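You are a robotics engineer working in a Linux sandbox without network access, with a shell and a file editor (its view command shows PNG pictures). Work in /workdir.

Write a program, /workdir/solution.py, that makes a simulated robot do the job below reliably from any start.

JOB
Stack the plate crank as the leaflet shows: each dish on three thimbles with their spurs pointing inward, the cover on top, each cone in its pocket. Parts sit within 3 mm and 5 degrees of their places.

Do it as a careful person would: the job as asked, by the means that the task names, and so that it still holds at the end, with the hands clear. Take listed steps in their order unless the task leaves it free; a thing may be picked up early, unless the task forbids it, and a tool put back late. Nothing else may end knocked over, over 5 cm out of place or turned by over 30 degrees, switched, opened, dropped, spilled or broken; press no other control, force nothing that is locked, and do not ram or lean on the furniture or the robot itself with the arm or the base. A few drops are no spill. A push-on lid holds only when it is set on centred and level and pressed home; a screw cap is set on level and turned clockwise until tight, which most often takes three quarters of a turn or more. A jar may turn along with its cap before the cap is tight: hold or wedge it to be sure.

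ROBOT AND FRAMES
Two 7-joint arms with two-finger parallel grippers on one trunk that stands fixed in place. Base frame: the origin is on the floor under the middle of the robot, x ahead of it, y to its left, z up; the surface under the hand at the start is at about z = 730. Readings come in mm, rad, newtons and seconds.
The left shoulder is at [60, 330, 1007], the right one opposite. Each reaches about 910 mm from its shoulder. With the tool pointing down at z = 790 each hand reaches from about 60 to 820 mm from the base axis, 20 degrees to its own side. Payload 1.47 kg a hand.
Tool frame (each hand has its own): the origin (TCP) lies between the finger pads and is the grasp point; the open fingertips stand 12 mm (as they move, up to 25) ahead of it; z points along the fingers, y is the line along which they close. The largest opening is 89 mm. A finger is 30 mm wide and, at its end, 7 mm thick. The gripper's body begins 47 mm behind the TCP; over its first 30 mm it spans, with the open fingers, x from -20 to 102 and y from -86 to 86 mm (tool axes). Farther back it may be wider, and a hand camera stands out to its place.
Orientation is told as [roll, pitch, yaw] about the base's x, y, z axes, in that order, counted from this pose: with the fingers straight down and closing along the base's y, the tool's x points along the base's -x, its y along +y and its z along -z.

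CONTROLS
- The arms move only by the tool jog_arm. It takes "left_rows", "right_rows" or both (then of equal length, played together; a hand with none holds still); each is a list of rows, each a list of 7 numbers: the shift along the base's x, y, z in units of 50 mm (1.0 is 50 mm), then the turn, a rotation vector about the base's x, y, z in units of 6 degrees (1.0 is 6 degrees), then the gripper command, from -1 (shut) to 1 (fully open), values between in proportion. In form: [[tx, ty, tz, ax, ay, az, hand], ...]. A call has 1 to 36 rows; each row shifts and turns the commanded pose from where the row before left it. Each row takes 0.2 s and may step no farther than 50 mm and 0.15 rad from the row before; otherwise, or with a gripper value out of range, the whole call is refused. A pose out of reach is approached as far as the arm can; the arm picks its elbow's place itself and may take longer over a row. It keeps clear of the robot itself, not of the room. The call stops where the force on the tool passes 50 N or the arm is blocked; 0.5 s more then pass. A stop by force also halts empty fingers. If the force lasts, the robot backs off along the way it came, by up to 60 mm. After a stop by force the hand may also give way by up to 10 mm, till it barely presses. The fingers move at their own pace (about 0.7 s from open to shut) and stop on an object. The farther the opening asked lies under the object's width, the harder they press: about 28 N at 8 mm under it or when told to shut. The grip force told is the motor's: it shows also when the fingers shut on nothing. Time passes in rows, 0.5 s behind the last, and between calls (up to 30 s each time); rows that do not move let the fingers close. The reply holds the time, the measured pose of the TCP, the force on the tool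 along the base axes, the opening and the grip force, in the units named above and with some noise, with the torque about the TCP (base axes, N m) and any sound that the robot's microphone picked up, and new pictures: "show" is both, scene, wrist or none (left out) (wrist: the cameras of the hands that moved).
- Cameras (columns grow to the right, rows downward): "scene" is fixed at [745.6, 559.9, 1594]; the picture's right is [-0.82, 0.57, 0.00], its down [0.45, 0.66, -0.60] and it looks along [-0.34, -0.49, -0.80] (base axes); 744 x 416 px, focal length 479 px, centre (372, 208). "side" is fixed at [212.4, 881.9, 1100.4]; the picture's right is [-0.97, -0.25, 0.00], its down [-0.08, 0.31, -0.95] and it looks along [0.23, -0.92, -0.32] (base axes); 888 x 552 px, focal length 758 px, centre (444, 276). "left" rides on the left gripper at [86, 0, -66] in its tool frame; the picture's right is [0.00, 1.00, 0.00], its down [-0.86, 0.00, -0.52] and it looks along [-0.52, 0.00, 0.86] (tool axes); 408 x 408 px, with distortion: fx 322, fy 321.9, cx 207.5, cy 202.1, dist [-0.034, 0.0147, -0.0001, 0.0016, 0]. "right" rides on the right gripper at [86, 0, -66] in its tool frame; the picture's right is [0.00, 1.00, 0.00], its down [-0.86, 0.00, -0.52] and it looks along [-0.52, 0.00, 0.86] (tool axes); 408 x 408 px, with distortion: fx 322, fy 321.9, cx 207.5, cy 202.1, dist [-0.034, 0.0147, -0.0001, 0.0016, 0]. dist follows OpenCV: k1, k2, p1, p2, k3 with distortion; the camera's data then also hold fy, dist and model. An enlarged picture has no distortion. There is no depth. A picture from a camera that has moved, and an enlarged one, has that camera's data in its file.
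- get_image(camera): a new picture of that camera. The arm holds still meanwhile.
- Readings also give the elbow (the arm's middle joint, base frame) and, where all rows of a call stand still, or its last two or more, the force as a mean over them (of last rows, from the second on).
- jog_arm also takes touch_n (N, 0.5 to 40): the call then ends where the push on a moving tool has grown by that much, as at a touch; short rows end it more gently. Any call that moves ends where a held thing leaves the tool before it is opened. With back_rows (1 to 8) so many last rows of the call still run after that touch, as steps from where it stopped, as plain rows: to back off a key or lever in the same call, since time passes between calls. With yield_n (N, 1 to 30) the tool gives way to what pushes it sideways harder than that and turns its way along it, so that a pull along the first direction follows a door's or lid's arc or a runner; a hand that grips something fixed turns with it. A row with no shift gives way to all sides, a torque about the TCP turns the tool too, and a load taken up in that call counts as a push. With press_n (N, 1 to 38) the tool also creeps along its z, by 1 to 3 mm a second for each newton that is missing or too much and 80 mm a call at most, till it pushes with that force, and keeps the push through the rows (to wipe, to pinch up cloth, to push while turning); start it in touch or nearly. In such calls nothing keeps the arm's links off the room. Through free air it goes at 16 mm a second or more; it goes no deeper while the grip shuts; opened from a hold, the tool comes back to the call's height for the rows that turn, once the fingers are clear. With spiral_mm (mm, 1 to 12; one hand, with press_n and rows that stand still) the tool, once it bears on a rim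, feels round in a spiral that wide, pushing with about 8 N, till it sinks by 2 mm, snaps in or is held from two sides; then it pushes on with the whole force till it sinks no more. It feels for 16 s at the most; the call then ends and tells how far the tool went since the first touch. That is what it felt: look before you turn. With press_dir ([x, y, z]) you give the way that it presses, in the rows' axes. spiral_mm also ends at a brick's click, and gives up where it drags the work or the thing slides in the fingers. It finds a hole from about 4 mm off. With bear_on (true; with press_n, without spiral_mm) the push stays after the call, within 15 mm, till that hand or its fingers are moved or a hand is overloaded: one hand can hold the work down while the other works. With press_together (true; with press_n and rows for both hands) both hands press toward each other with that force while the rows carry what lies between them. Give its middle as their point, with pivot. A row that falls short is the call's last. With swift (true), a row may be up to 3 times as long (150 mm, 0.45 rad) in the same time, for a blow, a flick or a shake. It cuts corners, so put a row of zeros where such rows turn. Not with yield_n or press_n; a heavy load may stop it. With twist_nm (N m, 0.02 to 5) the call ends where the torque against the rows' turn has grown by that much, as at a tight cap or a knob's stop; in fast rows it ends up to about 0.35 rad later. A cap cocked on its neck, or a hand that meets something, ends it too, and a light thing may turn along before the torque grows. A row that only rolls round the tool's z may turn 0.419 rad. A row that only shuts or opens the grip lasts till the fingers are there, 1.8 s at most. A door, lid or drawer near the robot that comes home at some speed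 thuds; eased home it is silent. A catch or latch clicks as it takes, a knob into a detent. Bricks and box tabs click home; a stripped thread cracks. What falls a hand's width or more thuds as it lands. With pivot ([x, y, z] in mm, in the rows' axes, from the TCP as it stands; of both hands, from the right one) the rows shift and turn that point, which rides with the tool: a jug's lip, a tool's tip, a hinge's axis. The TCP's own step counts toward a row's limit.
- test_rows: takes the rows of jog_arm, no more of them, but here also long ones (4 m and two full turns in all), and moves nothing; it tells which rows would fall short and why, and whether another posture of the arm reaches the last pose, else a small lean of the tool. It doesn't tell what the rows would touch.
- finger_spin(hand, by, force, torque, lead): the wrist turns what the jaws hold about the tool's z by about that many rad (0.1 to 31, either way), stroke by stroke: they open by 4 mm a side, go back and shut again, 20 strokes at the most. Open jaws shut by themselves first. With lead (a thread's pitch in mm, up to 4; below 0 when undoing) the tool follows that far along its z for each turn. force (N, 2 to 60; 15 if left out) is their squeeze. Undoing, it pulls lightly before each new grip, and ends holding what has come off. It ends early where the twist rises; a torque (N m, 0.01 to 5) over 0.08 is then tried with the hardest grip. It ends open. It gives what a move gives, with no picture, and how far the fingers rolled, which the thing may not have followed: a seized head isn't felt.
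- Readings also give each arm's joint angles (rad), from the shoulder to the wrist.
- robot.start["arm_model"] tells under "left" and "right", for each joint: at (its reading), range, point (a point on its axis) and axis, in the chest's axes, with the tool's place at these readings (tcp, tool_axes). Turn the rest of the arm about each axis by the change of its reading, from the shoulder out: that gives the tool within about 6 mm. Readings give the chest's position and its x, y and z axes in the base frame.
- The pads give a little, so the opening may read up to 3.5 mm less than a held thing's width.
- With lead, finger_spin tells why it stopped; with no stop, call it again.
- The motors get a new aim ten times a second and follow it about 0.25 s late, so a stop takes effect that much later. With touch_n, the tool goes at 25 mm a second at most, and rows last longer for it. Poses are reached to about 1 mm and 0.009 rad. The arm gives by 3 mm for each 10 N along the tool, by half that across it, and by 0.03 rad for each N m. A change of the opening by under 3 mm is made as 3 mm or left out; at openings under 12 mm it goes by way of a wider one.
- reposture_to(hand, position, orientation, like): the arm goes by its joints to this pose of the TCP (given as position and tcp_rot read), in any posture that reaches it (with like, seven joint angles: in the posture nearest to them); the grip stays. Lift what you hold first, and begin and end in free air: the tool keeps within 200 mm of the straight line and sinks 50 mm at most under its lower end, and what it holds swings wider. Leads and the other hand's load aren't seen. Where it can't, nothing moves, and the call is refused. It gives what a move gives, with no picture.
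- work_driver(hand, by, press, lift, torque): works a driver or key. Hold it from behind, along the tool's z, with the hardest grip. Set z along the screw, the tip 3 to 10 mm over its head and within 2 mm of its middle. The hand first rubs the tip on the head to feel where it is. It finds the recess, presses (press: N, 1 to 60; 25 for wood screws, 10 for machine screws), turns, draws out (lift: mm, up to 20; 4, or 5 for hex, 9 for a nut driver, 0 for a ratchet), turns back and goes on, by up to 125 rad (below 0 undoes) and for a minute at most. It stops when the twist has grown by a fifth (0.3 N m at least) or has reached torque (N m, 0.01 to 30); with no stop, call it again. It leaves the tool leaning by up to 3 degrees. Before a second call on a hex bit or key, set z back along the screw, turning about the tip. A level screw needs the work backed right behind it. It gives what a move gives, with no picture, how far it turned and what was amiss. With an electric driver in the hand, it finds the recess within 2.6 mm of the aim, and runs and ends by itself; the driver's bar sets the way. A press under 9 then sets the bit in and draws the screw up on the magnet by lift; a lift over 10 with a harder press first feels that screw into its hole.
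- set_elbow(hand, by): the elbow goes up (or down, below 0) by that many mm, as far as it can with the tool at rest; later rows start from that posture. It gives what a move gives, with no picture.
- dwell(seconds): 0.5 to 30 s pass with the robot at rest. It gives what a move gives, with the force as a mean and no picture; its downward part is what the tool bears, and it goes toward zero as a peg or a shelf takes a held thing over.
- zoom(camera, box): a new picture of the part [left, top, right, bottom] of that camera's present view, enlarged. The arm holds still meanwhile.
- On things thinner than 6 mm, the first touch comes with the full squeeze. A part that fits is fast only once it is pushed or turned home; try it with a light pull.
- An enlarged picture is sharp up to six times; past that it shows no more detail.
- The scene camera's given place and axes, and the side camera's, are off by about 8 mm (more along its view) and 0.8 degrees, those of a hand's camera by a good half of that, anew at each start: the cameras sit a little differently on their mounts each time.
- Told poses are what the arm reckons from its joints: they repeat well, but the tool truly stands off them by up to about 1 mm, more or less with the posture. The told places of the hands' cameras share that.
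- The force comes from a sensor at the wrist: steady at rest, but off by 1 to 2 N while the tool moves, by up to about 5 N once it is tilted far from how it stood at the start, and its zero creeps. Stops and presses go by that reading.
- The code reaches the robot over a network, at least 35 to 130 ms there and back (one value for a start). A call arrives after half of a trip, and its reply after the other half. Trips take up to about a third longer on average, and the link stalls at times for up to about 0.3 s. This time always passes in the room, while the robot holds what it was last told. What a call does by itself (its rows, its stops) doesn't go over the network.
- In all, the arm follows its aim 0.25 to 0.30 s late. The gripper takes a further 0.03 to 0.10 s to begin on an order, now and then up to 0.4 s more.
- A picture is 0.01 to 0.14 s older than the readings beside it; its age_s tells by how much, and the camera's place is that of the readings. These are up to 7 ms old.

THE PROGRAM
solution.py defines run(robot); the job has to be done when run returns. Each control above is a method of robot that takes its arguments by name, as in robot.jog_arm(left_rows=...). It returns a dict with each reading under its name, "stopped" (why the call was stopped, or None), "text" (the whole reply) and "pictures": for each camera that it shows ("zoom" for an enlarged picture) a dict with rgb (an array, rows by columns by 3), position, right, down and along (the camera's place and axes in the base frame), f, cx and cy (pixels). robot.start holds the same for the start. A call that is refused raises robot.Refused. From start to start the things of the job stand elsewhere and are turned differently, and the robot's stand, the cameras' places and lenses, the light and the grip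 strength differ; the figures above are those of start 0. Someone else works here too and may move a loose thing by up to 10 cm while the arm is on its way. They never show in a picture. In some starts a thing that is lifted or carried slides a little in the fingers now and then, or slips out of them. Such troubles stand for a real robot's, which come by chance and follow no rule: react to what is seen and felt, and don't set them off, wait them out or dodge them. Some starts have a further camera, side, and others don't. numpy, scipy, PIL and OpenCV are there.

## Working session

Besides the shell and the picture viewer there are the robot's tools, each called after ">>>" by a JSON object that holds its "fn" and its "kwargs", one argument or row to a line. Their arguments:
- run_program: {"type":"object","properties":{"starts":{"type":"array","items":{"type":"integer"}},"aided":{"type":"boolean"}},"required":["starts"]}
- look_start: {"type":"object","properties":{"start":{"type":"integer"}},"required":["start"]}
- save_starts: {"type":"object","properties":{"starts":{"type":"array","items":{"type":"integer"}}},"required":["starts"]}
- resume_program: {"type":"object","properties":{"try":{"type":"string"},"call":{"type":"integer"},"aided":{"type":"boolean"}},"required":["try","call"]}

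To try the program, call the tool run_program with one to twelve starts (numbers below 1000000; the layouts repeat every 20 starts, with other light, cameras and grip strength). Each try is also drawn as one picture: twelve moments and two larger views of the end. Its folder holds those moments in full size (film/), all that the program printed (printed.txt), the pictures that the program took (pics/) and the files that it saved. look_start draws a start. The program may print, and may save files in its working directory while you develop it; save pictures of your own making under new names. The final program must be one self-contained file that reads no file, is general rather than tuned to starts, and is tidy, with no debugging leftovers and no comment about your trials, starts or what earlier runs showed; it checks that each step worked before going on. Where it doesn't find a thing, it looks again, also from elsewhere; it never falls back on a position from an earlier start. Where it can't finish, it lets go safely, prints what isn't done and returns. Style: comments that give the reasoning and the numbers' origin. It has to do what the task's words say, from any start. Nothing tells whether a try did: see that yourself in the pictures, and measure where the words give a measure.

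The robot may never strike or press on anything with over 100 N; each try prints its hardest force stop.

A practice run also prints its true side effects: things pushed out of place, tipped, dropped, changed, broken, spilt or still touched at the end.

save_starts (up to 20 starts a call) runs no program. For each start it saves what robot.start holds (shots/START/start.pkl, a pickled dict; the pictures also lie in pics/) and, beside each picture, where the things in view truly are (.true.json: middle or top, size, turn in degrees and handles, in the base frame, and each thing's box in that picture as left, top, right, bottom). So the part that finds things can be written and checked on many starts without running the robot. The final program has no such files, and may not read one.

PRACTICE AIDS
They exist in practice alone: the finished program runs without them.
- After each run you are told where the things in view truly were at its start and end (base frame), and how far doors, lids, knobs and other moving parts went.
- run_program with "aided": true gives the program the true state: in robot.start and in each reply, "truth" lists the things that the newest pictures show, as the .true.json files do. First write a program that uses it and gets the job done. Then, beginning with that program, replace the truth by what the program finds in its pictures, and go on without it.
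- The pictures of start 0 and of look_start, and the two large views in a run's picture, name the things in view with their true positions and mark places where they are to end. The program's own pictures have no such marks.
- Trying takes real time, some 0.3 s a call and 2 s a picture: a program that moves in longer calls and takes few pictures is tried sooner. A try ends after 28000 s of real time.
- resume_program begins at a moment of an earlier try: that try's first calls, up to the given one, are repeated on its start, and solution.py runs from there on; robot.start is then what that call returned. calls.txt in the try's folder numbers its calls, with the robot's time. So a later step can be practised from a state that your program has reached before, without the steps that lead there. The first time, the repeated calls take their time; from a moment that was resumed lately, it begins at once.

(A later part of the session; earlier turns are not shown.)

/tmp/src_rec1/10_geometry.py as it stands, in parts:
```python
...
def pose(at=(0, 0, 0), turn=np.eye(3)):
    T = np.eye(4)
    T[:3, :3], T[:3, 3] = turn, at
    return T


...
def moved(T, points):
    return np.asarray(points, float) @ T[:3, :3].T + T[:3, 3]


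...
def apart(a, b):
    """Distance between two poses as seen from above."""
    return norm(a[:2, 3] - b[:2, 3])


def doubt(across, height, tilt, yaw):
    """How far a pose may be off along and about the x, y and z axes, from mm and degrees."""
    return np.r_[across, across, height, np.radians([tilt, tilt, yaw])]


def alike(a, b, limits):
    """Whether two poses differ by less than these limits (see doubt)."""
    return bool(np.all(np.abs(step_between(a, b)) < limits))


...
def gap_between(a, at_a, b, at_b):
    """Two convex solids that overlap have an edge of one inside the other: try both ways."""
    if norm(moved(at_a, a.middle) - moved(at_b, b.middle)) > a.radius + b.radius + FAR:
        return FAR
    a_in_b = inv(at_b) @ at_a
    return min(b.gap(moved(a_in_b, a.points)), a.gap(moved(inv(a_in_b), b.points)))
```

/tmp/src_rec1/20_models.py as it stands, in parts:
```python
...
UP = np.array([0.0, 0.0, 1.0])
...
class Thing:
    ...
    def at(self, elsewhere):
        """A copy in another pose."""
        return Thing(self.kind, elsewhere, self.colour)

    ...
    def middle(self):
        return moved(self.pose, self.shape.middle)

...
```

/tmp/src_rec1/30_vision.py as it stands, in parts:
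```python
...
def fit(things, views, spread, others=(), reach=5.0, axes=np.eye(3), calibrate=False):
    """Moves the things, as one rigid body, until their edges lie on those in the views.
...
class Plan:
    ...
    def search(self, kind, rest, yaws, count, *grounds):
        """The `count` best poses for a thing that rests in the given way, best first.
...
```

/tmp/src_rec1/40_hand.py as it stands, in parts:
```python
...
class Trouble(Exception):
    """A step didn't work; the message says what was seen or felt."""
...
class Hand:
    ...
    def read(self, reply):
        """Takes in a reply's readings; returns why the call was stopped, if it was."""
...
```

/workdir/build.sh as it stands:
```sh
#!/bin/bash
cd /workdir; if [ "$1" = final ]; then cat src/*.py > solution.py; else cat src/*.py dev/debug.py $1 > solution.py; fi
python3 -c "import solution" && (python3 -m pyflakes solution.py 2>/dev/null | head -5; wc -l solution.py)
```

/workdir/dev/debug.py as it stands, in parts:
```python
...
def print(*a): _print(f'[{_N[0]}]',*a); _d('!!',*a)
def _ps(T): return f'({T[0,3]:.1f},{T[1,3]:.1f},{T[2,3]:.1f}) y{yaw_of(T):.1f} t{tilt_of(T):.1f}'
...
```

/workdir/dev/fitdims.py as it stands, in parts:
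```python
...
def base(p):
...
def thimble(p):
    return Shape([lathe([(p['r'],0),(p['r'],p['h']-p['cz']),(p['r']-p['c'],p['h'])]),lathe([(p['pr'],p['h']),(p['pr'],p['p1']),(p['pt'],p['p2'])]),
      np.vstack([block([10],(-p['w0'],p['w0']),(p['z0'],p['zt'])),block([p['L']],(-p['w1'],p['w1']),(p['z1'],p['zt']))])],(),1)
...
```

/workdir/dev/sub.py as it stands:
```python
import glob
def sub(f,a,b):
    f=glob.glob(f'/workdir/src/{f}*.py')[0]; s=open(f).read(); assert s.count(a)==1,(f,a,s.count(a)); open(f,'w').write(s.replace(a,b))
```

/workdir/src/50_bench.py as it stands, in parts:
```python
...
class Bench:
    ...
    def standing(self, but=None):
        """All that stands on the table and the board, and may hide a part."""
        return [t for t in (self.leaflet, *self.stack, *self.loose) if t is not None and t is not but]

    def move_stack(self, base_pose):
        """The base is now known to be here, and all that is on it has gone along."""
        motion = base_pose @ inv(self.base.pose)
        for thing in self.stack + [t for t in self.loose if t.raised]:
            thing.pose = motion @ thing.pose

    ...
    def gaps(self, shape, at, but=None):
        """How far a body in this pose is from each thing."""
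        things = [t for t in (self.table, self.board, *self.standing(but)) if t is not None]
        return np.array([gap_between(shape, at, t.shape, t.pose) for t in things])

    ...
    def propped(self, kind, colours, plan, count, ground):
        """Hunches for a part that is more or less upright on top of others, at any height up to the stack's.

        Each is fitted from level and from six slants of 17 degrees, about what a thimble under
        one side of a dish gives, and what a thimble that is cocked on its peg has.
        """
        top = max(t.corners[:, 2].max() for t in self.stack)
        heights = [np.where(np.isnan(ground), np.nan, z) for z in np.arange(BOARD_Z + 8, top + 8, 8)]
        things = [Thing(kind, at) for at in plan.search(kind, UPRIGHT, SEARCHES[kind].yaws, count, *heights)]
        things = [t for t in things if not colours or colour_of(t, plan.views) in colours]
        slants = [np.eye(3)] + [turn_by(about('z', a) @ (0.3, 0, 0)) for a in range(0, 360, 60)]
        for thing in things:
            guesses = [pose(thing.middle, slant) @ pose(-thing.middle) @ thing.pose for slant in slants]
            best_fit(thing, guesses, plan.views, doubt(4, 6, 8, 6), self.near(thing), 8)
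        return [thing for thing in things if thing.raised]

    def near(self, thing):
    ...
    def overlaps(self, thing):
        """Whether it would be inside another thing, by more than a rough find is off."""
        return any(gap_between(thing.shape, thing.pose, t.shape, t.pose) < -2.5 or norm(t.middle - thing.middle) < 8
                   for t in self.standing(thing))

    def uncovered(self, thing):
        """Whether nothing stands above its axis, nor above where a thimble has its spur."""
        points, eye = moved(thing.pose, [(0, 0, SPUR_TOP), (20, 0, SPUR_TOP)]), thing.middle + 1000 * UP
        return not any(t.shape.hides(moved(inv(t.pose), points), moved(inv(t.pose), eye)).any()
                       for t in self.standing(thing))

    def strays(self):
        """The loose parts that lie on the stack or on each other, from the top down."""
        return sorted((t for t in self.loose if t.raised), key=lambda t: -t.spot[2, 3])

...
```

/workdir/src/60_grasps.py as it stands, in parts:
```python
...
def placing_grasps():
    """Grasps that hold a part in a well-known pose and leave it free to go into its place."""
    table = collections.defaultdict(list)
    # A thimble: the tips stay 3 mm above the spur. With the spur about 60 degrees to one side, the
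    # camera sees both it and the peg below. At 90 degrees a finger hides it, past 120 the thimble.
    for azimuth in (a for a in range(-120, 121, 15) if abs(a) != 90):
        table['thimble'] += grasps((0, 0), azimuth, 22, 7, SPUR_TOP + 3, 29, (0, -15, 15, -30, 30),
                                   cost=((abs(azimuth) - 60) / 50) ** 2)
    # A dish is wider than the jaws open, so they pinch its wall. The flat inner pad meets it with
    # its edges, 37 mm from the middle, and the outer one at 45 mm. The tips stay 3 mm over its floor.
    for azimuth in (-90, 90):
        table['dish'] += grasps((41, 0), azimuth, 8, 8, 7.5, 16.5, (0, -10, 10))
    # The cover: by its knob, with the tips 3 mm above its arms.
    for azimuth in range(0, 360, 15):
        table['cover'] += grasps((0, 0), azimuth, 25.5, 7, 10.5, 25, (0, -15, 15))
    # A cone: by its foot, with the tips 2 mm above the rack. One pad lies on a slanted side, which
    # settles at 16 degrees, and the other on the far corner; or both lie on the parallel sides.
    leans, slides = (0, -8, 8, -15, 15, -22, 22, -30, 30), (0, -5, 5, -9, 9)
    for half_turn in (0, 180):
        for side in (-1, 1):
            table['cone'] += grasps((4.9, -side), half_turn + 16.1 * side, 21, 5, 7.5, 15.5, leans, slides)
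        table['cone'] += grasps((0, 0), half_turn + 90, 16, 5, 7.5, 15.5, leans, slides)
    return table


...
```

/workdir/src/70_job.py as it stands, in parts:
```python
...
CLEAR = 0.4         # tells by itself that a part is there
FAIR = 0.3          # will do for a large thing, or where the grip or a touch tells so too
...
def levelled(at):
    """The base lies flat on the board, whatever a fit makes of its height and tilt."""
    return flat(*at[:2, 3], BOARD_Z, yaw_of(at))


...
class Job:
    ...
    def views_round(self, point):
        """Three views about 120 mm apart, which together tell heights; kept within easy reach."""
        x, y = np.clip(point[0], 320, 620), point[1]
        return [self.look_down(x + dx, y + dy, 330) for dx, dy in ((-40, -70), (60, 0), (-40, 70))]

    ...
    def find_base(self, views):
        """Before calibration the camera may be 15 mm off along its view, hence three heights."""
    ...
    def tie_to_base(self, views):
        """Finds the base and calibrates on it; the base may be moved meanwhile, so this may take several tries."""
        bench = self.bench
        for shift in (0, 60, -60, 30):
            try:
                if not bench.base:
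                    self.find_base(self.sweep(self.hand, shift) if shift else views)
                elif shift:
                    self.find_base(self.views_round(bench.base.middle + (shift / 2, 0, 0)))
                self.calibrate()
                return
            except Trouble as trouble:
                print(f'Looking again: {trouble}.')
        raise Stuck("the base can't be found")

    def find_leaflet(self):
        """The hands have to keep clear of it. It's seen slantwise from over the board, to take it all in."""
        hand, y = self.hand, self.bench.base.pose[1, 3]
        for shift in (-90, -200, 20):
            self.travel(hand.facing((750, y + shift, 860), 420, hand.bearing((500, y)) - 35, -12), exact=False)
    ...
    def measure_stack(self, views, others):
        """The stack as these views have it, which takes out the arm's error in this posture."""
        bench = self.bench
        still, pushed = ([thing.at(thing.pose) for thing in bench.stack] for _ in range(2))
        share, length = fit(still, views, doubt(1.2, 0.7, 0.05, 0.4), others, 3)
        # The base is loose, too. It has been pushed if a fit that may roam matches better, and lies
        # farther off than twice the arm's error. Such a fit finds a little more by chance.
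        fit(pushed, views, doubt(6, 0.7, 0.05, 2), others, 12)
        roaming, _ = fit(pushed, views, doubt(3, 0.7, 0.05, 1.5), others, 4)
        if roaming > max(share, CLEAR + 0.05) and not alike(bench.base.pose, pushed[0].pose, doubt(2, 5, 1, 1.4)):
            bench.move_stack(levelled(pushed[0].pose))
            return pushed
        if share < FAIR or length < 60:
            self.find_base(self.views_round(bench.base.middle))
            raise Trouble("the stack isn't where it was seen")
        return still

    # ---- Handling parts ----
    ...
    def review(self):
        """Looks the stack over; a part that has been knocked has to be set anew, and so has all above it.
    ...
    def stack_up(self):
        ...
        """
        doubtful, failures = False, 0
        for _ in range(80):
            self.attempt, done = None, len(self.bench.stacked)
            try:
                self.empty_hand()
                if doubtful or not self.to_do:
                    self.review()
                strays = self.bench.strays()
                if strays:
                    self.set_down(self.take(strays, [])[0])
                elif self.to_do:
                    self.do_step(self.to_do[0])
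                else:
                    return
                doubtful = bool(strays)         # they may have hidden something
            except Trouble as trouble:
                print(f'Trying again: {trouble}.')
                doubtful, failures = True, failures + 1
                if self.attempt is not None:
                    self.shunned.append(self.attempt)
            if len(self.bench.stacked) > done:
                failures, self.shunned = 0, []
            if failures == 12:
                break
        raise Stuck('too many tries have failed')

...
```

View /workdir/pics/a.png

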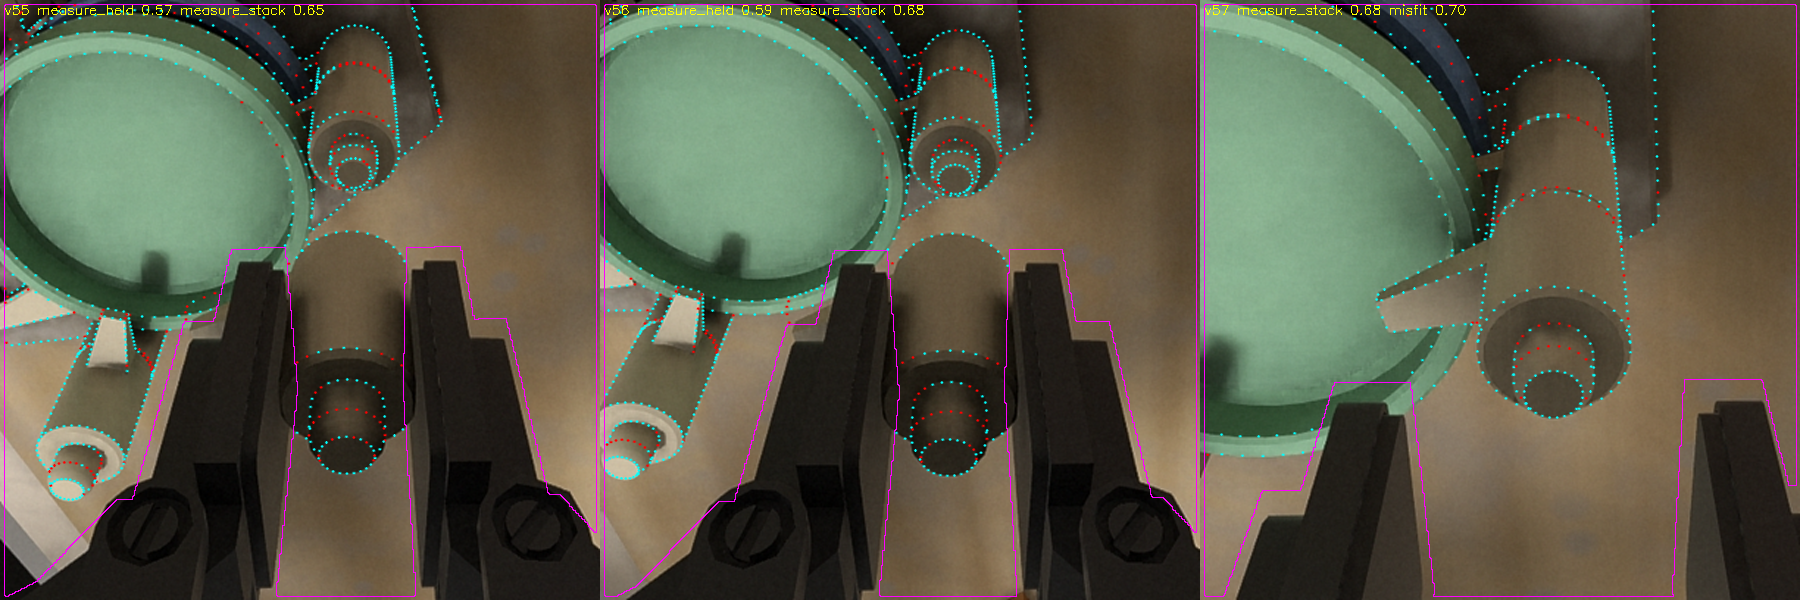

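```bash
cd /workdir; awk -F'[][ ]' '$2>=306 && $2<=400' runs/038_start116/debug.txt | cut -c1-200 | grep -v "n27\|STOP\|fingers"; python3 dev/lib.py 038_start116 61,62,65,66,67,57 3 600
```

```text
[306 502s] plan thimble (291.0,-209.7,742.0) y-166.0 t0.0 right cost 0.5 to (373.6,68.0,848.0) y-85.9 t0.0 L0/0 w22 az75 lean0 at[ 0.  0. 37.] tw -118/-63 0.0s
[310 510s]   sight v56 thimble q0.66 (290.9,-209.9,742.4) y-164.9 t0.1 d(-0.1,-0.1,0.4|-0.1,0.0,1.0) n18
[312 515s]   feel False d(0.1,-0.1,0.4|-0.1,-0.0,-0.1) [ 0.  -0.1  0.1] 36.4
[317 523s]   measure_held v57 thimble q0.57 (376.1,68.2,891.1) y-91.6 t1.4 d(1.5,0.3,2.1|0.0,-1.4,5.6) n1
[317 523s]   measure_stack v57 base q0.51 L751 (376.9,10.9,741.6) y34.1 t0.0 d(-1.0,0.8,-0.4|-0.0,-0.0,0.0)
[317 523s]   measure_stack v57 base q0.51 L751 (376.7,10.9,741.5) y34.1 t0.0 d(-1.1,0.8,-0.5|-0.0,-0.0,-0.0)
[317 523s]   measure_stack v57 base q0.50 L757 (376.5,10.9,741.1) y34.1 t0.0 d(-0.2,-0.0,-0.3|-0.0,-0.0,-0.1)
[319 526s]   feel False d(0.0,1.1,-0.6|0.1,-0.0,0.0) [ 0.  -0.2 -0.3] 21.6
[320 529s]   feel True d(0.4,0.3,6.2|0.1,-0.0,-0.1) [ 0.3 -0.6  0.7] 21.6
[321 531s]   press [0. 0. 0.] [370.7  69.9 890.5] [ 0.  -0.7  5. ] 21.6
[322 532s]   press [ 0.1 -0.3  0. ] [370.6  69.9 890.5] [ 0.1 -0.7  5. ] 21.6
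[323 534s]   press [ 0.1 -0.3  0. ] [370.6  69.9 890.5] [ 0.1 -0.8  4.9] 21.6
[324 535s]   press [ 0.1 -0.4  0. ] [370.7  69.5 890.5] [ 0.  -0.1  4.8] 21.6
[325 537s]   press [0.1 0.1 0. ] [370.7  69.4 890.5] [ 0.  -0.1  4.7] 21.6
[326 538s]   press [0.1 0.1 0. ] [370.7  69.4 890.5] [ 0.1 -0.1  4.6] 21.6
[326 538s]   eased thimble d(0.3,-0.0,3.6|0.2,-0.2,-0.1)
[326 538s] !! The thimble stopped 3.6 mm above its seat; aiming again.
[328 540s]   measure_held v58 thimble q0.55 (373.2,67.7,889.5) y-85.8 t0.3 d(-0.2,0.1,0.4|-0.0,0.4,-0.1) n1
[328 540s]   measure_stack v58 base q0.45 L772 (376.8,10.3,742.2) y34.3 t0.0 d(-1.1,0.2,0.2|-0.0,-0.0,0.2)
[328 540s]   measure_stack v58 base q0.45 L779 (376.5,10.6,741.8) y34.4 t0.0 d(-1.4,0.5,-0.2|-0.0,-0.0,0.2)
[328 540s]   measure_stack v58 base q0.45 L775 (376.3,10.4,741.7) y34.2 t0.0 d(-0.1,-0.2,-0.1|-0.0,-0.0,-0.1)
[330 543s]   feel False d(-0.1,-0.1,0.2|-0.5,0.0,0.5) [ 0.1 -0.1  0.1] 21.6
[331 546s]   feel True d(0.4,0.3,5.3|-0.5,0.0,0.4) [ 0.4 -0.2  0.7] 21.6
[332 547s]   press [0. 0. 0.] [370.7  69.5 890.6] [ 0.  -0.8  5.2] 21.6
[333 549s]   press [-0.1 -0.4  0. ] [370.8  69.  890.6] [-0.2 -0.2  5.1] 21.6
[334 550s]   press [-0.2  0.1  0. ] [370.5  69.2 890.6] [ 0.2 -0.6  5.1] 21.6
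[335 552s]   press [ 0.1 -0.2  0. ] [370.7  68.9 890.6] [ 0.1 -0.1  4.9] 21.6
[336 553s]   press [0.  0.1 0. ] [370.7  68.9 890.6] [0. 0. 5.] 21.6
[337 555s]   press [-0.1  0.2  0. ] [370.4  69.2 890.6] [ 0.2 -0.7  5. ] 21.6
[337 555s]   eased thimble d(-0.1,0.4,2.7|-0.1,-0.2,-0.0)
[340 557s]   measure_stack v59 base q0.47 L583 (376.7,10.5,742.0) y33.8 t0.0 d(-1.1,0.4,0.0|-0.0,-0.0,-0.4)
[340 557s]   measure_stack v59 base q0.48 L591 (376.6,11.7,741.5) y33.3 t0.0 d(-1.2,1.5,-0.5|-0.0,-0.0,-0.8)
[340 557s]   measure_stack v59 base q0.48 L587 (376.1,10.7,741.2) y33.4 t0.0 d(-0.5,-0.9,-0.4|-0.0,-0.0,0.1)
[340 557s]   misfit v59 thimble q0.65 (372.5,68.4,848.3) y-86.5 t0.3 d(-0.4,-0.0,0.3|0.1,-0.3,-0.3) n1
[341 557s] plan thimble (290.7,-281.2,742.9) y-152.6 t0.0 right cost 0.2 to (329.8,-22.4,848.0) y34.1 t0.0 L0/0 w22 az60 lean0 at[ 0.  0. 37.] tw -105/45 0.1s
[344 563s]   sight v60 thimble q0.66 (290.4,-281.5,742.4) y-153.9 t0.1 d(-0.3,-0.2,0.4|-0.1,0.0,-1.3) n18
[346 568s]   feel False d(-1.0,0.8,-0.4|-0.1,-0.0,0.2) [ 0.1 -0.3  0.3] 36.7
[351 578s]   measure_held v61 thimble q0.56 (328.4,-22.7,893.4) y33.9 t0.4 d(0.5,0.4,-0.2|0.1,0.4,-0.1) n1
[351 578s]   measure_stack v61 base q0.43 L590 (378.2,11.9,741.9) y34.2 t0.0 d(0.4,1.8,-0.1|-0.0,0.0,0.1)
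[351 578s]   measure_stack v61 base q0.49 L607 (378.1,12.2,742.2) y37.2 t0.0 d(0.3,2.0,0.2|-0.0,0.0,3.1)
[351 578s]   measure_stack v61 base q0.49 L606 (378.0,12.3,742.4) y37.3 t0.0 d(-0.1,0.1,0.2|-0.0,0.0,0.1)
[353 582s]   feel False d(0.1,-0.5,-0.9|0.1,0.1,-0.1) [ 0.3 -0.1 -0.3] 22.0
[354 585s]   feel True d(0.3,-0.2,3.1|0.2,0.1,-0.1) [ 0.  -0.5  0.6] 22.0
[354 585s]   eased thimble d(0.3,-0.2,0.6|0.2,0.1,-0.1)
[357 587s]   measure_stack v62 base q0.52 L402 (378.1,12.1,742.4) y37.2 t0.0 d(0.1,-0.2,0.4|-0.0,0.0,-0.2)
[357 587s]   measure_stack v62 base q0.53 L412 (378.1,12.0,742.3) y36.9 t0.0 d(0.1,-0.3,0.3|-0.0,0.0,-0.5)
[357 587s]   measure_stack v62 base q0.53 L402 (378.1,12.1,742.5) y37.0 t0.0 d(-0.0,0.1,0.2|-0.0,0.0,0.1)
[357 587s]   misfit v62 thimble q0.66 (331.8,-22.4,848.7) y37.1 t0.5 d(-0.1,0.5,0.3|0.2,0.5,-0.1) n1
[358 587s] plan thimble (564.6,-278.4,742.1) y66.3 t0.0 right cost 0.1 to (431.6,-10.1,848.0) y157.3 t0.0 L0/0 w22 az-60 lean0 at[ 0.  0. 37.] tw 0/57 0.0s
[362 594s]   sight v63 thimble q0.61 (563.5,-279.0,742.6) y-15.6 t0.1 d(-1.1,-0.6,0.6|0.1,-0.0,-81.9) n18
[363 594s] plan thimble (563.5,-279.0,742.6) y-15.6 t0.1 right cost 0.2 to (431.6,-10.1,848.0) y157.3 t0.0 L0/0 w22 az-45 lean0 at[ 0.  0. 37.] tw -66/72 0.1s
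[367 600s]   sight v64 thimble q0.65 (563.6,-277.8,742.6) y-15.5 t0.0 d(0.1,1.2,0.6|-0.0,-0.0,0.1) n18
[369 605s]   feel False d(0.9,-0.4,-0.2|-0.0,0.1,0.0) [0.3 0.  0.3] 36.7
[374 614s]   measure_held v65 thimble q0.32 (430.9,-6.8,892.0) y155.1 t1.7 d(1.9,0.3,0.9|0.0,-1.8,2.3) n1
[374 614s]   measure_held v65 thimble q0.43 (431.6,-8.8,887.8) y157.2 t2.4 d(-0.0,-0.0,0.2|0.1,0.3,-0.0) n1
[374 614s]   measure_stack v65 base q0.31 L809 (378.2,12.9,742.6) y37.1 t0.0 d(0.2,0.6,0.6|-0.0,0.0,-0.2)
[374 614s]   measure_stack v65 base q0.68 L832 (378.2,12.9,742.6) y33.1 t0.0 d(0.2,0.6,0.6|-0.0,0.0,-4.3)
[374 614s]   measure_stack v65 base q0.68 L830 (378.2,13.0,742.9) y33.0 t0.0 d(-0.1,0.2,0.3|-0.0,0.0,-0.1)
[376 616s]   measure_held v66 thimble q0.53 (430.3,-13.1,893.6) y152.9 t0.2 d(-0.1,-0.0,0.0|0.1,-0.0,0.1) n1
[376 616s]   measure_stack v66 base q0.70 L829 (378.2,12.8,742.6) y33.0 t0.0 d(-0.0,-0.3,0.6|-0.0,0.0,-0.0)
[376 616s]   measure_stack v66 base q0.70 L832 (378.2,12.8,742.6) y33.0 t0.0 d(-0.0,-0.3,0.6|-0.0,-0.0,-0.0)
[376 616s]   measure_stack v66 base q0.70 L828 (378.1,12.9,742.9) y33.0 t0.0 d(-0.0,0.1,0.2|-0.0,0.0,-0.0)
[378 620s]   feel False d(0.4,1.0,0.1|-0.2,0.0,-0.1) [ 0.  -0.3  0.2] 21.6
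[379 623s]   feel True d(0.4,0.5,3.1|-0.2,0.0,-0.1) [ 0.1 -0.3  0.7] 21.6
[379 623s]   eased thimble d(0.4,0.5,0.6|-0.2,0.0,-0.1)
[382 625s]   measure_stack v67 base q0.73 L483 (378.4,12.8,742.4) y33.1 t0.0 d(0.2,-0.2,0.4|-0.0,-0.0,0.1)
[382 625s]   measure_stack v67 base q0.73 L483 (378.5,12.8,742.4) y33.2 t0.0 d(0.3,-0.2,0.4|-0.0,-0.0,0.1)
[382 625s]   measure_stack v67 base q0.73 L483 (378.4,12.9,742.6) y33.1 t0.0 d(-0.0,0.1,0.3|-0.0,-0.0,-0.0)
[382 625s]   misfit v67 thimble q0.67 (430.1,-12.7,848.6) y153.1 t0.6 d(-0.1,0.7,0.1|0.5,0.3,-0.0) n1
[385 632s] plan white dish (424.3,370.3,742.2) y0.0 t0.2 left cost 1.7 to (378.2,13.0,857.0) y33.0 t0.0 L0/0 w8 az-90 lean0 at[41.  0. 32.] tw 33/-17 0.2s
[389 636s]   sight v68 white dish q0.93 (423.8,369.5,741.7) y135.0 t0.1 d(-0.5,-0.8,-0.3|0.1,0.1,-0.0) n1
[391 641s]   feel False d(0.3,0.5,0.5|-0.0,-0.2,0.1) [0.4 0.3 0. ] 24.8
[397 650s]   measure_held v69 white dish q0.73 (378.1,12.9,902.4) y32.8 t0.1 d(-0.4,0.4,-0.4|0.1,-0.0,-0.0) n1
[397 650s]   measure_stack v69 base q0.57 L1974 (376.9,12.0,740.6) y33.8 t0.1 d(-1.3,-1.1,-1.4|-0.1,0.0,0.7)
[397 650s]   measure_stack v69 base q0.57 L1960 (377.3,11.2,741.0) y34.1 t0.1 d(-0.9,-1.8,-1.0|-0.1,0.0,1.1)
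[397 650s]   measure_stack v69 base q0.58 L1939 (377.7,10.3,741.6) y34.3 t0.2 d(0.4,-0.9,0.6|-0.0,0.0,0.2)
[399 653s]   feel False d(0.4,0.1,-0.4|0.1,0.1,0.2) [ 0.   0.3 -0.3] 7.2
[400 659s]   feel False d(0.7,0.1,0.4|0.1,0.1,0.2) [ 0.4  0.  -0.4] 7.2
```

View /workdir/pics/a.png

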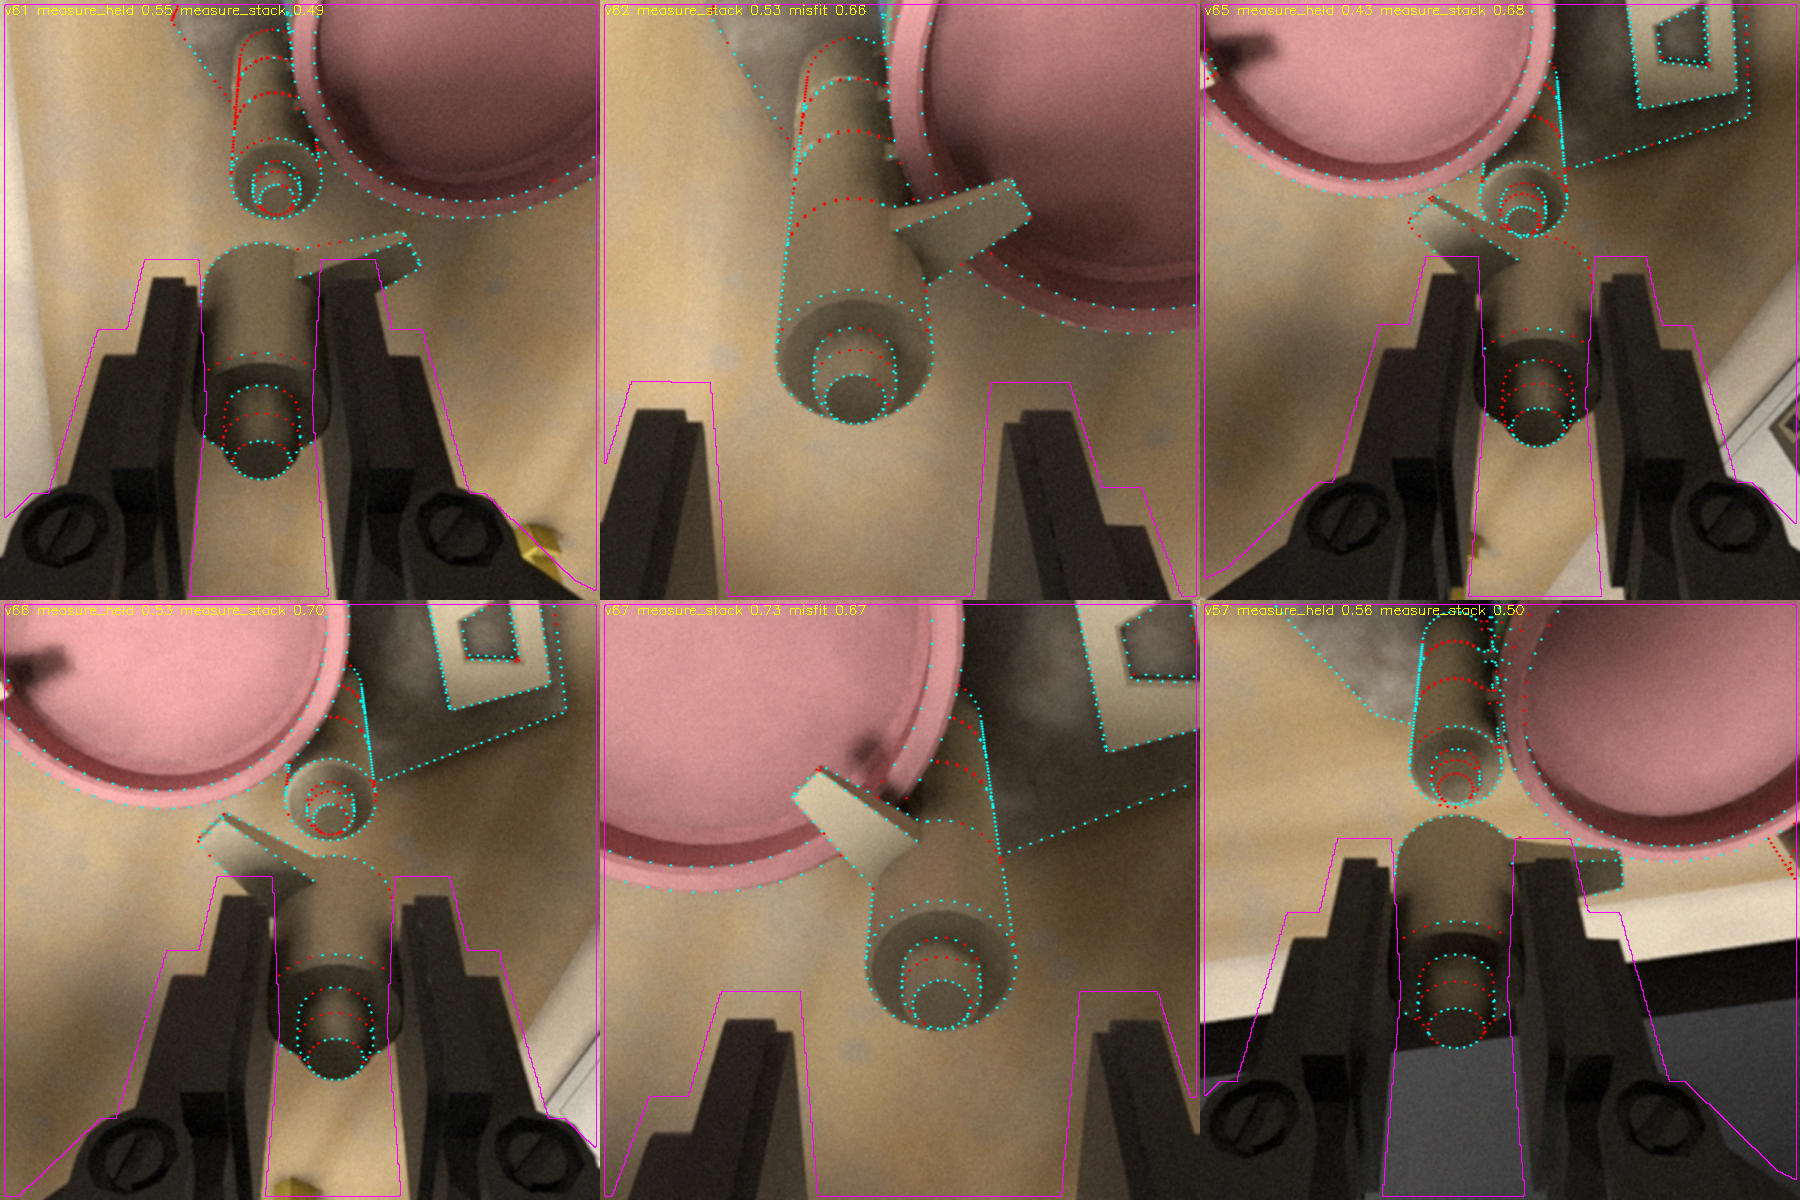

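```bash
cd /workdir; cat > /tmp/push.py <<'EOF'
import glob,re,sys,numpy as np
n=0
for f in sorted(glob.glob('runs/0[23]*/debug.txt')):
    L=[l for l in open(f) if 'measure_stack' in l and ' base ' in l]
    i=0
    while i+2<len(L):
        v=[re.search(r'v(\d+) base q([\d.]+) L(\d+) \(([-\d.]+),([-\d.]+),([-\d.]+)\) y([-\d.]+) t[\d.]+ d\(([-\d.]+),([-\d.]+),([-\d.]+)\|([-\d.]+),([-\d.]+),([-\d.]+)\)',l) for l in L[i:i+3]]
        if not all(v) or len({m[1] for m in v})>1: i+=1; continue
        i+=3; n+=1
        a,b,c=[np.array(m.groups(),float) for m in v]
        d=b[7:]+c[7:]
        if (abs(d[:2]).max()>2 or abs(d[5])>1.4) and c[1]>max(a[1],.45): print(f[5:17],'v%d'%a[0],'still %.2f roam %.2f gain %.2f L%d'%(a[1],c[1],c[1]-a[1],c[2]),'still d',a[7:9],a[12],'roam d',d[:2].round(1),d[5].round(1))
print(n)
EOF
python3 /tmp/push.py
```

```text
027_start0/d v40 still 0.28 roam 0.75 gain 0.47 L651 still d [-1.   3.4] -0.6 roam d [-8.   6.4] -3.0
027_start3/d v46 still 0.12 roam 0.62 gain 0.50 L623 still d [-0.7 -2.2] -0.1 roam d [-7.5  6.1] -3.1
027_start7/d v41 still 0.21 roam 0.78 gain 0.57 L276 still d [-2.8 -0.6] 0.3 roam d [-8.5  5.7] -3.1
028_start3/d v56 still 0.70 roam 0.71 gain 0.01 L584 still d [-3.5  0.8] 1.0 roam d [-3.4  0.8] 1.4
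028_start3/d v65 still 0.62 roam 0.68 gain 0.06 L667 still d [ 1.9 -1.5] -0.7 roam d [ 2.9 -0.9] -1.5
028_start3/d v72 still 0.49 roam 0.51 gain 0.02 L815 still d [-1.7  1.9] 0.7 roam d [-0.1  2.7] 2.3
028_start3/d v76 still 0.46 roam 0.48 gain 0.02 L824 still d [ 1.4 -0.4] 0.9 roam d [ 1.4 -0.9] 1.5
029_start0/d v47 still 0.27 roam 0.63 gain 0.36 L480 still d [-0.2 -1. ] -0.3 roam d [-4.2 -1.8] -1.2
032_start76/ v33 still 0.77 roam 0.78 gain 0.01 L375 still d [1.1 1. ] 1.0 roam d [1.4 1. ] 1.5
032_start76/ v47 still 0.60 roam 0.63 gain 0.03 L569 still d [-1.  -0.9] -1.4 roam d [-0.6 -1.3] -2.3
032_start76/ v58 still 0.61 roam 0.62 gain 0.01 L675 still d [0.2 0.6] 1.4 roam d [0.4 0.5] 1.7
032_start76/ v61 still 0.61 roam 0.63 gain 0.02 L577 still d [0.6 0.1] -1.2 roam d [ 1.2 -0.5] -1.8
032_start76/ v68 still 0.59 roam 0.60 gain 0.01 L2082 still d [-1.2  0. ] 1.5 roam d [-1.3 -0. ] 1.6
032_start76/ v72 still 0.57 roam 0.58 gain 0.01 L1542 still d [-2.1 -1.3] -0.7 roam d [-2.2 -0.9] -0.8
033_start41/ v29 still 0.75 roam 0.76 gain 0.01 L804 still d [-2.7 -1.9] -0.8 roam d [-2.8 -1.9] -0.9
033_start61/ v29 still 0.76 roam 0.77 gain 0.01 L694 still d [-1.7 -2.2] -1.3 roam d [-1.6 -2.1] -1.4
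033_start76/ v30 still 0.69 roam 0.70 gain 0.01 L857 still d [-0.9 -3.7] 1.5 roam d [-0.6 -3.9] 1.8
034_start61/ v36 still 0.69 roam 0.70 gain 0.01 L588 still d [-0.1  2.1] 0.3 roam d [0.1 2.7] 0.7
034_start61/ v60 still 0.51 roam 0.52 gain 0.01 L675 still d [0.8 1.8] 0.4 roam d [0.7 2.4] 1.1
034_start61/ v63 still 0.50 roam 0.52 gain 0.02 L801 still d [ 0.8 -1.1] -0.9 roam d [ 0.3 -1.5] -1.8
034_start61/ v72 still 0.65 roam 0.68 gain 0.03 L1321 still d [-2.  -1.5] 1.0 roam d [-3.4 -1.9] 1.0
034_start61/ v87 still 0.61 roam 0.63 gain 0.02 L3069 still d [2.2 1.6] -0.8 roam d [2.2 1.4] -0.8
034_start76/ v65 still 0.58 roam 0.59 gain 0.01 L640 still d [0.4 1.8] -1.0 roam d [0.6 2.6] -1.4
034_start76/ v84 still 0.52 roam 0.53 gain 0.01 L3057 still d [1.1 2.5] 0.1 roam d [1.1 2.5] 0.0
036_start101 v59 still 0.41 roam 0.48 gain 0.07 L593 still d [-0.2 -0.8] -0.2 roam d [ 0.8 -3.8] -4.1
036_start101 v69 still 0.50 roam 0.56 gain 0.06 L360 still d [-2.1  0.2] -0.4 roam d [-2.2  0.1] -3.5
036_start101 v82 still 0.51 roam 0.53 gain 0.02 L578 still d [0.9 1.8] 0.6 roam d [1.2 2.1] 3.3
036_start101 v94 still 0.42 roam 0.55 gain 0.13 L359 still d [-1.6  1. ] 0.2 roam d [-3.   2.5] 5.5
038_start107 v33 still 0.77 roam 0.79 gain 0.02 L421 still d [1.7 0.2] 0.1 roam d [2.1 0.3] 0.1
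038_start110 v48 still 0.70 roam 0.74 gain 0.04 L420 still d [-0.4  0.1] -0.6 roam d [-0.4  0.4] -1.5
038_start110 v50 still 0.68 roam 0.72 gain 0.04 L1171 still d [0.7 0.1] 1.6 roam d [0.7 0.4] 1.9
038_start110 v60 still 0.65 roam 0.66 gain 0.01 L512 still d [-0.1 -1. ] -0.8 roam d [-0.1 -0.8] -1.7
038_start110 v63 still 0.63 roam 0.68 gain 0.05 L1076 still d [0.2 0.6] 1.2 roam d [0.2 0.9] 1.7
038_start110 v66 still 0.55 roam 0.56 gain 0.01 L1284 still d [-0.6 -0.7] -1.2 roam d [-0.4 -0.8] -1.5
038_start111 v60 still 0.59 roam 0.63 gain 0.04 L369 still d [-1.6  0.8] 0.7 roam d [-1.4  0.9] 1.5
038_start112 v78 still 0.60 roam 0.61 gain 0.01 L959 still d [1.2 2.2] 0.1 roam d [1.3 2.3] 0.0
038_start113 v20 still 0.73 roam 0.74 gain 0.01 L440 still d [-1.9  1.4] -0.1 roam d [-2.3  1.4] -0.1
038_start113 v72 still 0.65 roam 0.66 gain 0.01 L1406 still d [ 2.2 -0.6] -0.3 roam d [ 2.3 -0.7] -0.3
038_start116 v61 still 0.43 roam 0.49 gain 0.06 L606 still d [0.4 1.8] 0.1 roam d [0.2 2.1] 3.2
038_start116 v65 still 0.31 roam 0.68 gain 0.37 L830 still d [0.2 0.6] -0.2 roam d [0.1 0.8] -4.4
038_start116 v69 still 0.57 roam 0.58 gain 0.01 L1939 still d [-1.3 -1.1] 0.7 roam d [-0.5 -2.7] 1.3
038_start119 v21 still 0.70 roam 0.71 gain 0.01 L401 still d [-1.   0.8] 0.9 roam d [-1.   1.8] 1.6
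038_start119 v24 still 0.76 roam 0.79 gain 0.03 L124 still d [ 0.9 -1.4] -0.5 roam d [ 0.9 -0.9] -1.5
038_start119 v79 still 0.54 roam 0.55 gain 0.01 L9851 still d [-2.  -0.2] 0.1 roam d [-2.2 -0.2] 0.1
038_start121 v70 still 0.72 roam 0.74 gain 0.02 L1066 still d [-0.5 -1. ] -1.3 roam d [-0.6 -0.9] -1.5
1538
```

```bash
cd /workdir; grep -n "^ *20[1-6]\b" runs/038_start121/calls.txt | cut -c1-700; ls runs/038_start121; grep -l "without a touch" runs/*/printed.txt
```

```text
201:201 342.6 s jog_arm
202:202 343.7 s jog_arm
203:203 343.9 s zoom
204:204 345.0 s jog_arm
205:205 348.3 s jog_arm
206:206 349.9 s jog_arm
calls.txt
debug.pkl
debug.txt
film
film.png
pics
printed.txt
solution.py
runs/038_start121/printed.txt
```

```bash
cd /workdir; cat > /tmp/e.py <<'EOF'
exec(open('dev/sub.py').read())
sub('60','''    # camera sees both it and the peg below. At 90 degrees a finger hides it, past 120 the thimble.
    for azimuth in (a for a in range(-120, 121, 15) if abs(a) != 90):
''','''    # camera sees both it and the peg below; from 90 degrees on, a finger hides it.
    for azimuth in range(-75, 76, 15):
''')
sub('70','''        # The base is loose, too. It has been pushed if a fit that may roam matches better, and lies
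        # farther off than twice the arm's error. Such a fit finds a little more by chance.
        fit(pushed, views, doubt(6, 0.7, 0.05, 2), others, 12)
        roaming, _ = fit(pushed, views, doubt(3, 0.7, 0.05, 1.5), others, 4)
        if roaming > max(share, CLEAR + 0.05) and not alike(bench.base.pose, pushed[0].pose, doubt(2, 5, 1, 1.4)):
            bench.move_stack(levelled(pushed[0].pose))
            return pushed
        if share < FAIR or length < 60:
            self.find_base(self.views_round(bench.base.middle))
            raise Trouble("the stack isn't where it was seen")
        return still
''','''        # The base is loose, too. It has been pushed if a fit that may roam matches far better; such a
        # fit gains up to 0.13 from the columns' play alone, and 0.35 or more from a real push.
        fit(pushed, views, doubt(6, 0.7, 0.05, 2), others, 12)
        roaming, _ = fit(pushed, views, doubt(3, 0.7, 0.05, 1.5), others, 4)
        stack, share = (pushed, roaming) if roaming > max(share, FAIR) + 0.15 else (still, share)
        if share < FAIR or length < 60:
            self.find_base(self.views_round(bench.base.middle))
            raise Trouble("the stack isn't where it was seen")
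        if not alike(bench.base.pose, stack[0].pose, doubt(2.5, 5, 1, 2)):      # more than the arm errs
            bench.move_stack(levelled(stack[0].pose))
        return stack
''')
sub('50','''        """Whether it would be inside another thing, by more than a rough find is off."""
        return any(gap_between(thing.shape, thing.pose, t.shape, t.pose) < -2.5 or norm(t.middle - thing.middle) < 8
                   for t in self.standing(thing))
''','''        """Whether it would be inside another thing, by more than a rough find is off.

        A part that is found twice has its edges on the other's faces rather than inside them, so
        their axes are compared as well, at half height; two real parts are 12 mm apart at least.
        """
        core = thing.shape.middle * UP
        return any(gap_between(thing.shape, thing.pose, t.shape, t.pose) < -2.5
                   or t.kind == thing.kind and norm(moved(t.pose, core) - moved(thing.pose, core)) < 12
                   for t in self.standing(thing))
''')
sub('50','''        return [thing for thing in things if thing.raised]
''','''        # Nothing hangs in mid air: past the table and the board, the gaps are those to other things.
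        return [t for t in things if t.raised and self.gaps(t.shape, t.pose)[2:].min() < 3]
''')
sub('70','''                strays = self.bench.strays()
                if strays:
''','''                strays = self.bench.strays()
                doubtful = bool(strays)         # they may hide something
                if strays:
''')
sub('70','''                    return
                doubtful = bool(strays)         # they may have hidden something
            except Trouble as trouble:
                print(f'Trying again: {trouble}.')
                doubtful, failures = True, failures + 1
                if self.attempt is not None:
                    self.shunned.append(self.attempt)
''','''                    return
            except Trouble as trouble:
                print(f'Trying again: {trouble}.')
                failures += 1
                if self.attempt is not None:
                    self.shunned.append(self.attempt)
                doubtful |= self.attempt is not None or self.held is not None       # something was touched
''')
EOF
python3 /tmp/e.py
cat > dev/stress.py <<'EOF'

# ======== development only: a review after every step, with parts forgotten; nothing is acted on ========
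import copy
_ds=Job.do_step
def _do(job,w):
    r=_ds(job,w); b=job.bench
    if w not in b.stacked: return r
    keep=dict(b.stacked),b.loose,list(b.mirages),[t.pose for t in b.stack]
    b.loose=[copy.copy(t) for t in b.loose]
    for kind in ('thimble','dish','cone'):
        far=[t for t in b.loose if t.kind==kind and np.abs(t.pose[:2,3]-b.base.middle[:2]).max()>230]
        if far: b.loose.remove(far[0])
    before=[t.at(t.pose) for t in b.loose]
    try: job.review()
    except Trouble as e: print('STRESS trouble',e)
    new=[t for t in b.loose if not any(o.kind==t.kind and alike(o.pose,t.pose,doubt(4,4,10,400 if t.kind in('dish','cover') else 20)) for o in before)]
    gone=[t for t in before if not any(o.kind==t.kind and apart(o.pose,t.pose)<5 for o in b.loose)]
    if new or gone: print('STRESS',len(keep[0]),'new',[f'{t} {_ps(t.pose)}' for t in new],'gone',[f'{t} {_ps(t.pose)}' for t in gone])
    b.stacked,b.loose,b.mirages=keep[:3]
    return r
Job.do_step=_do
EOF
./build.sh dev/stress.py
```

```text
1952 solution.py
```

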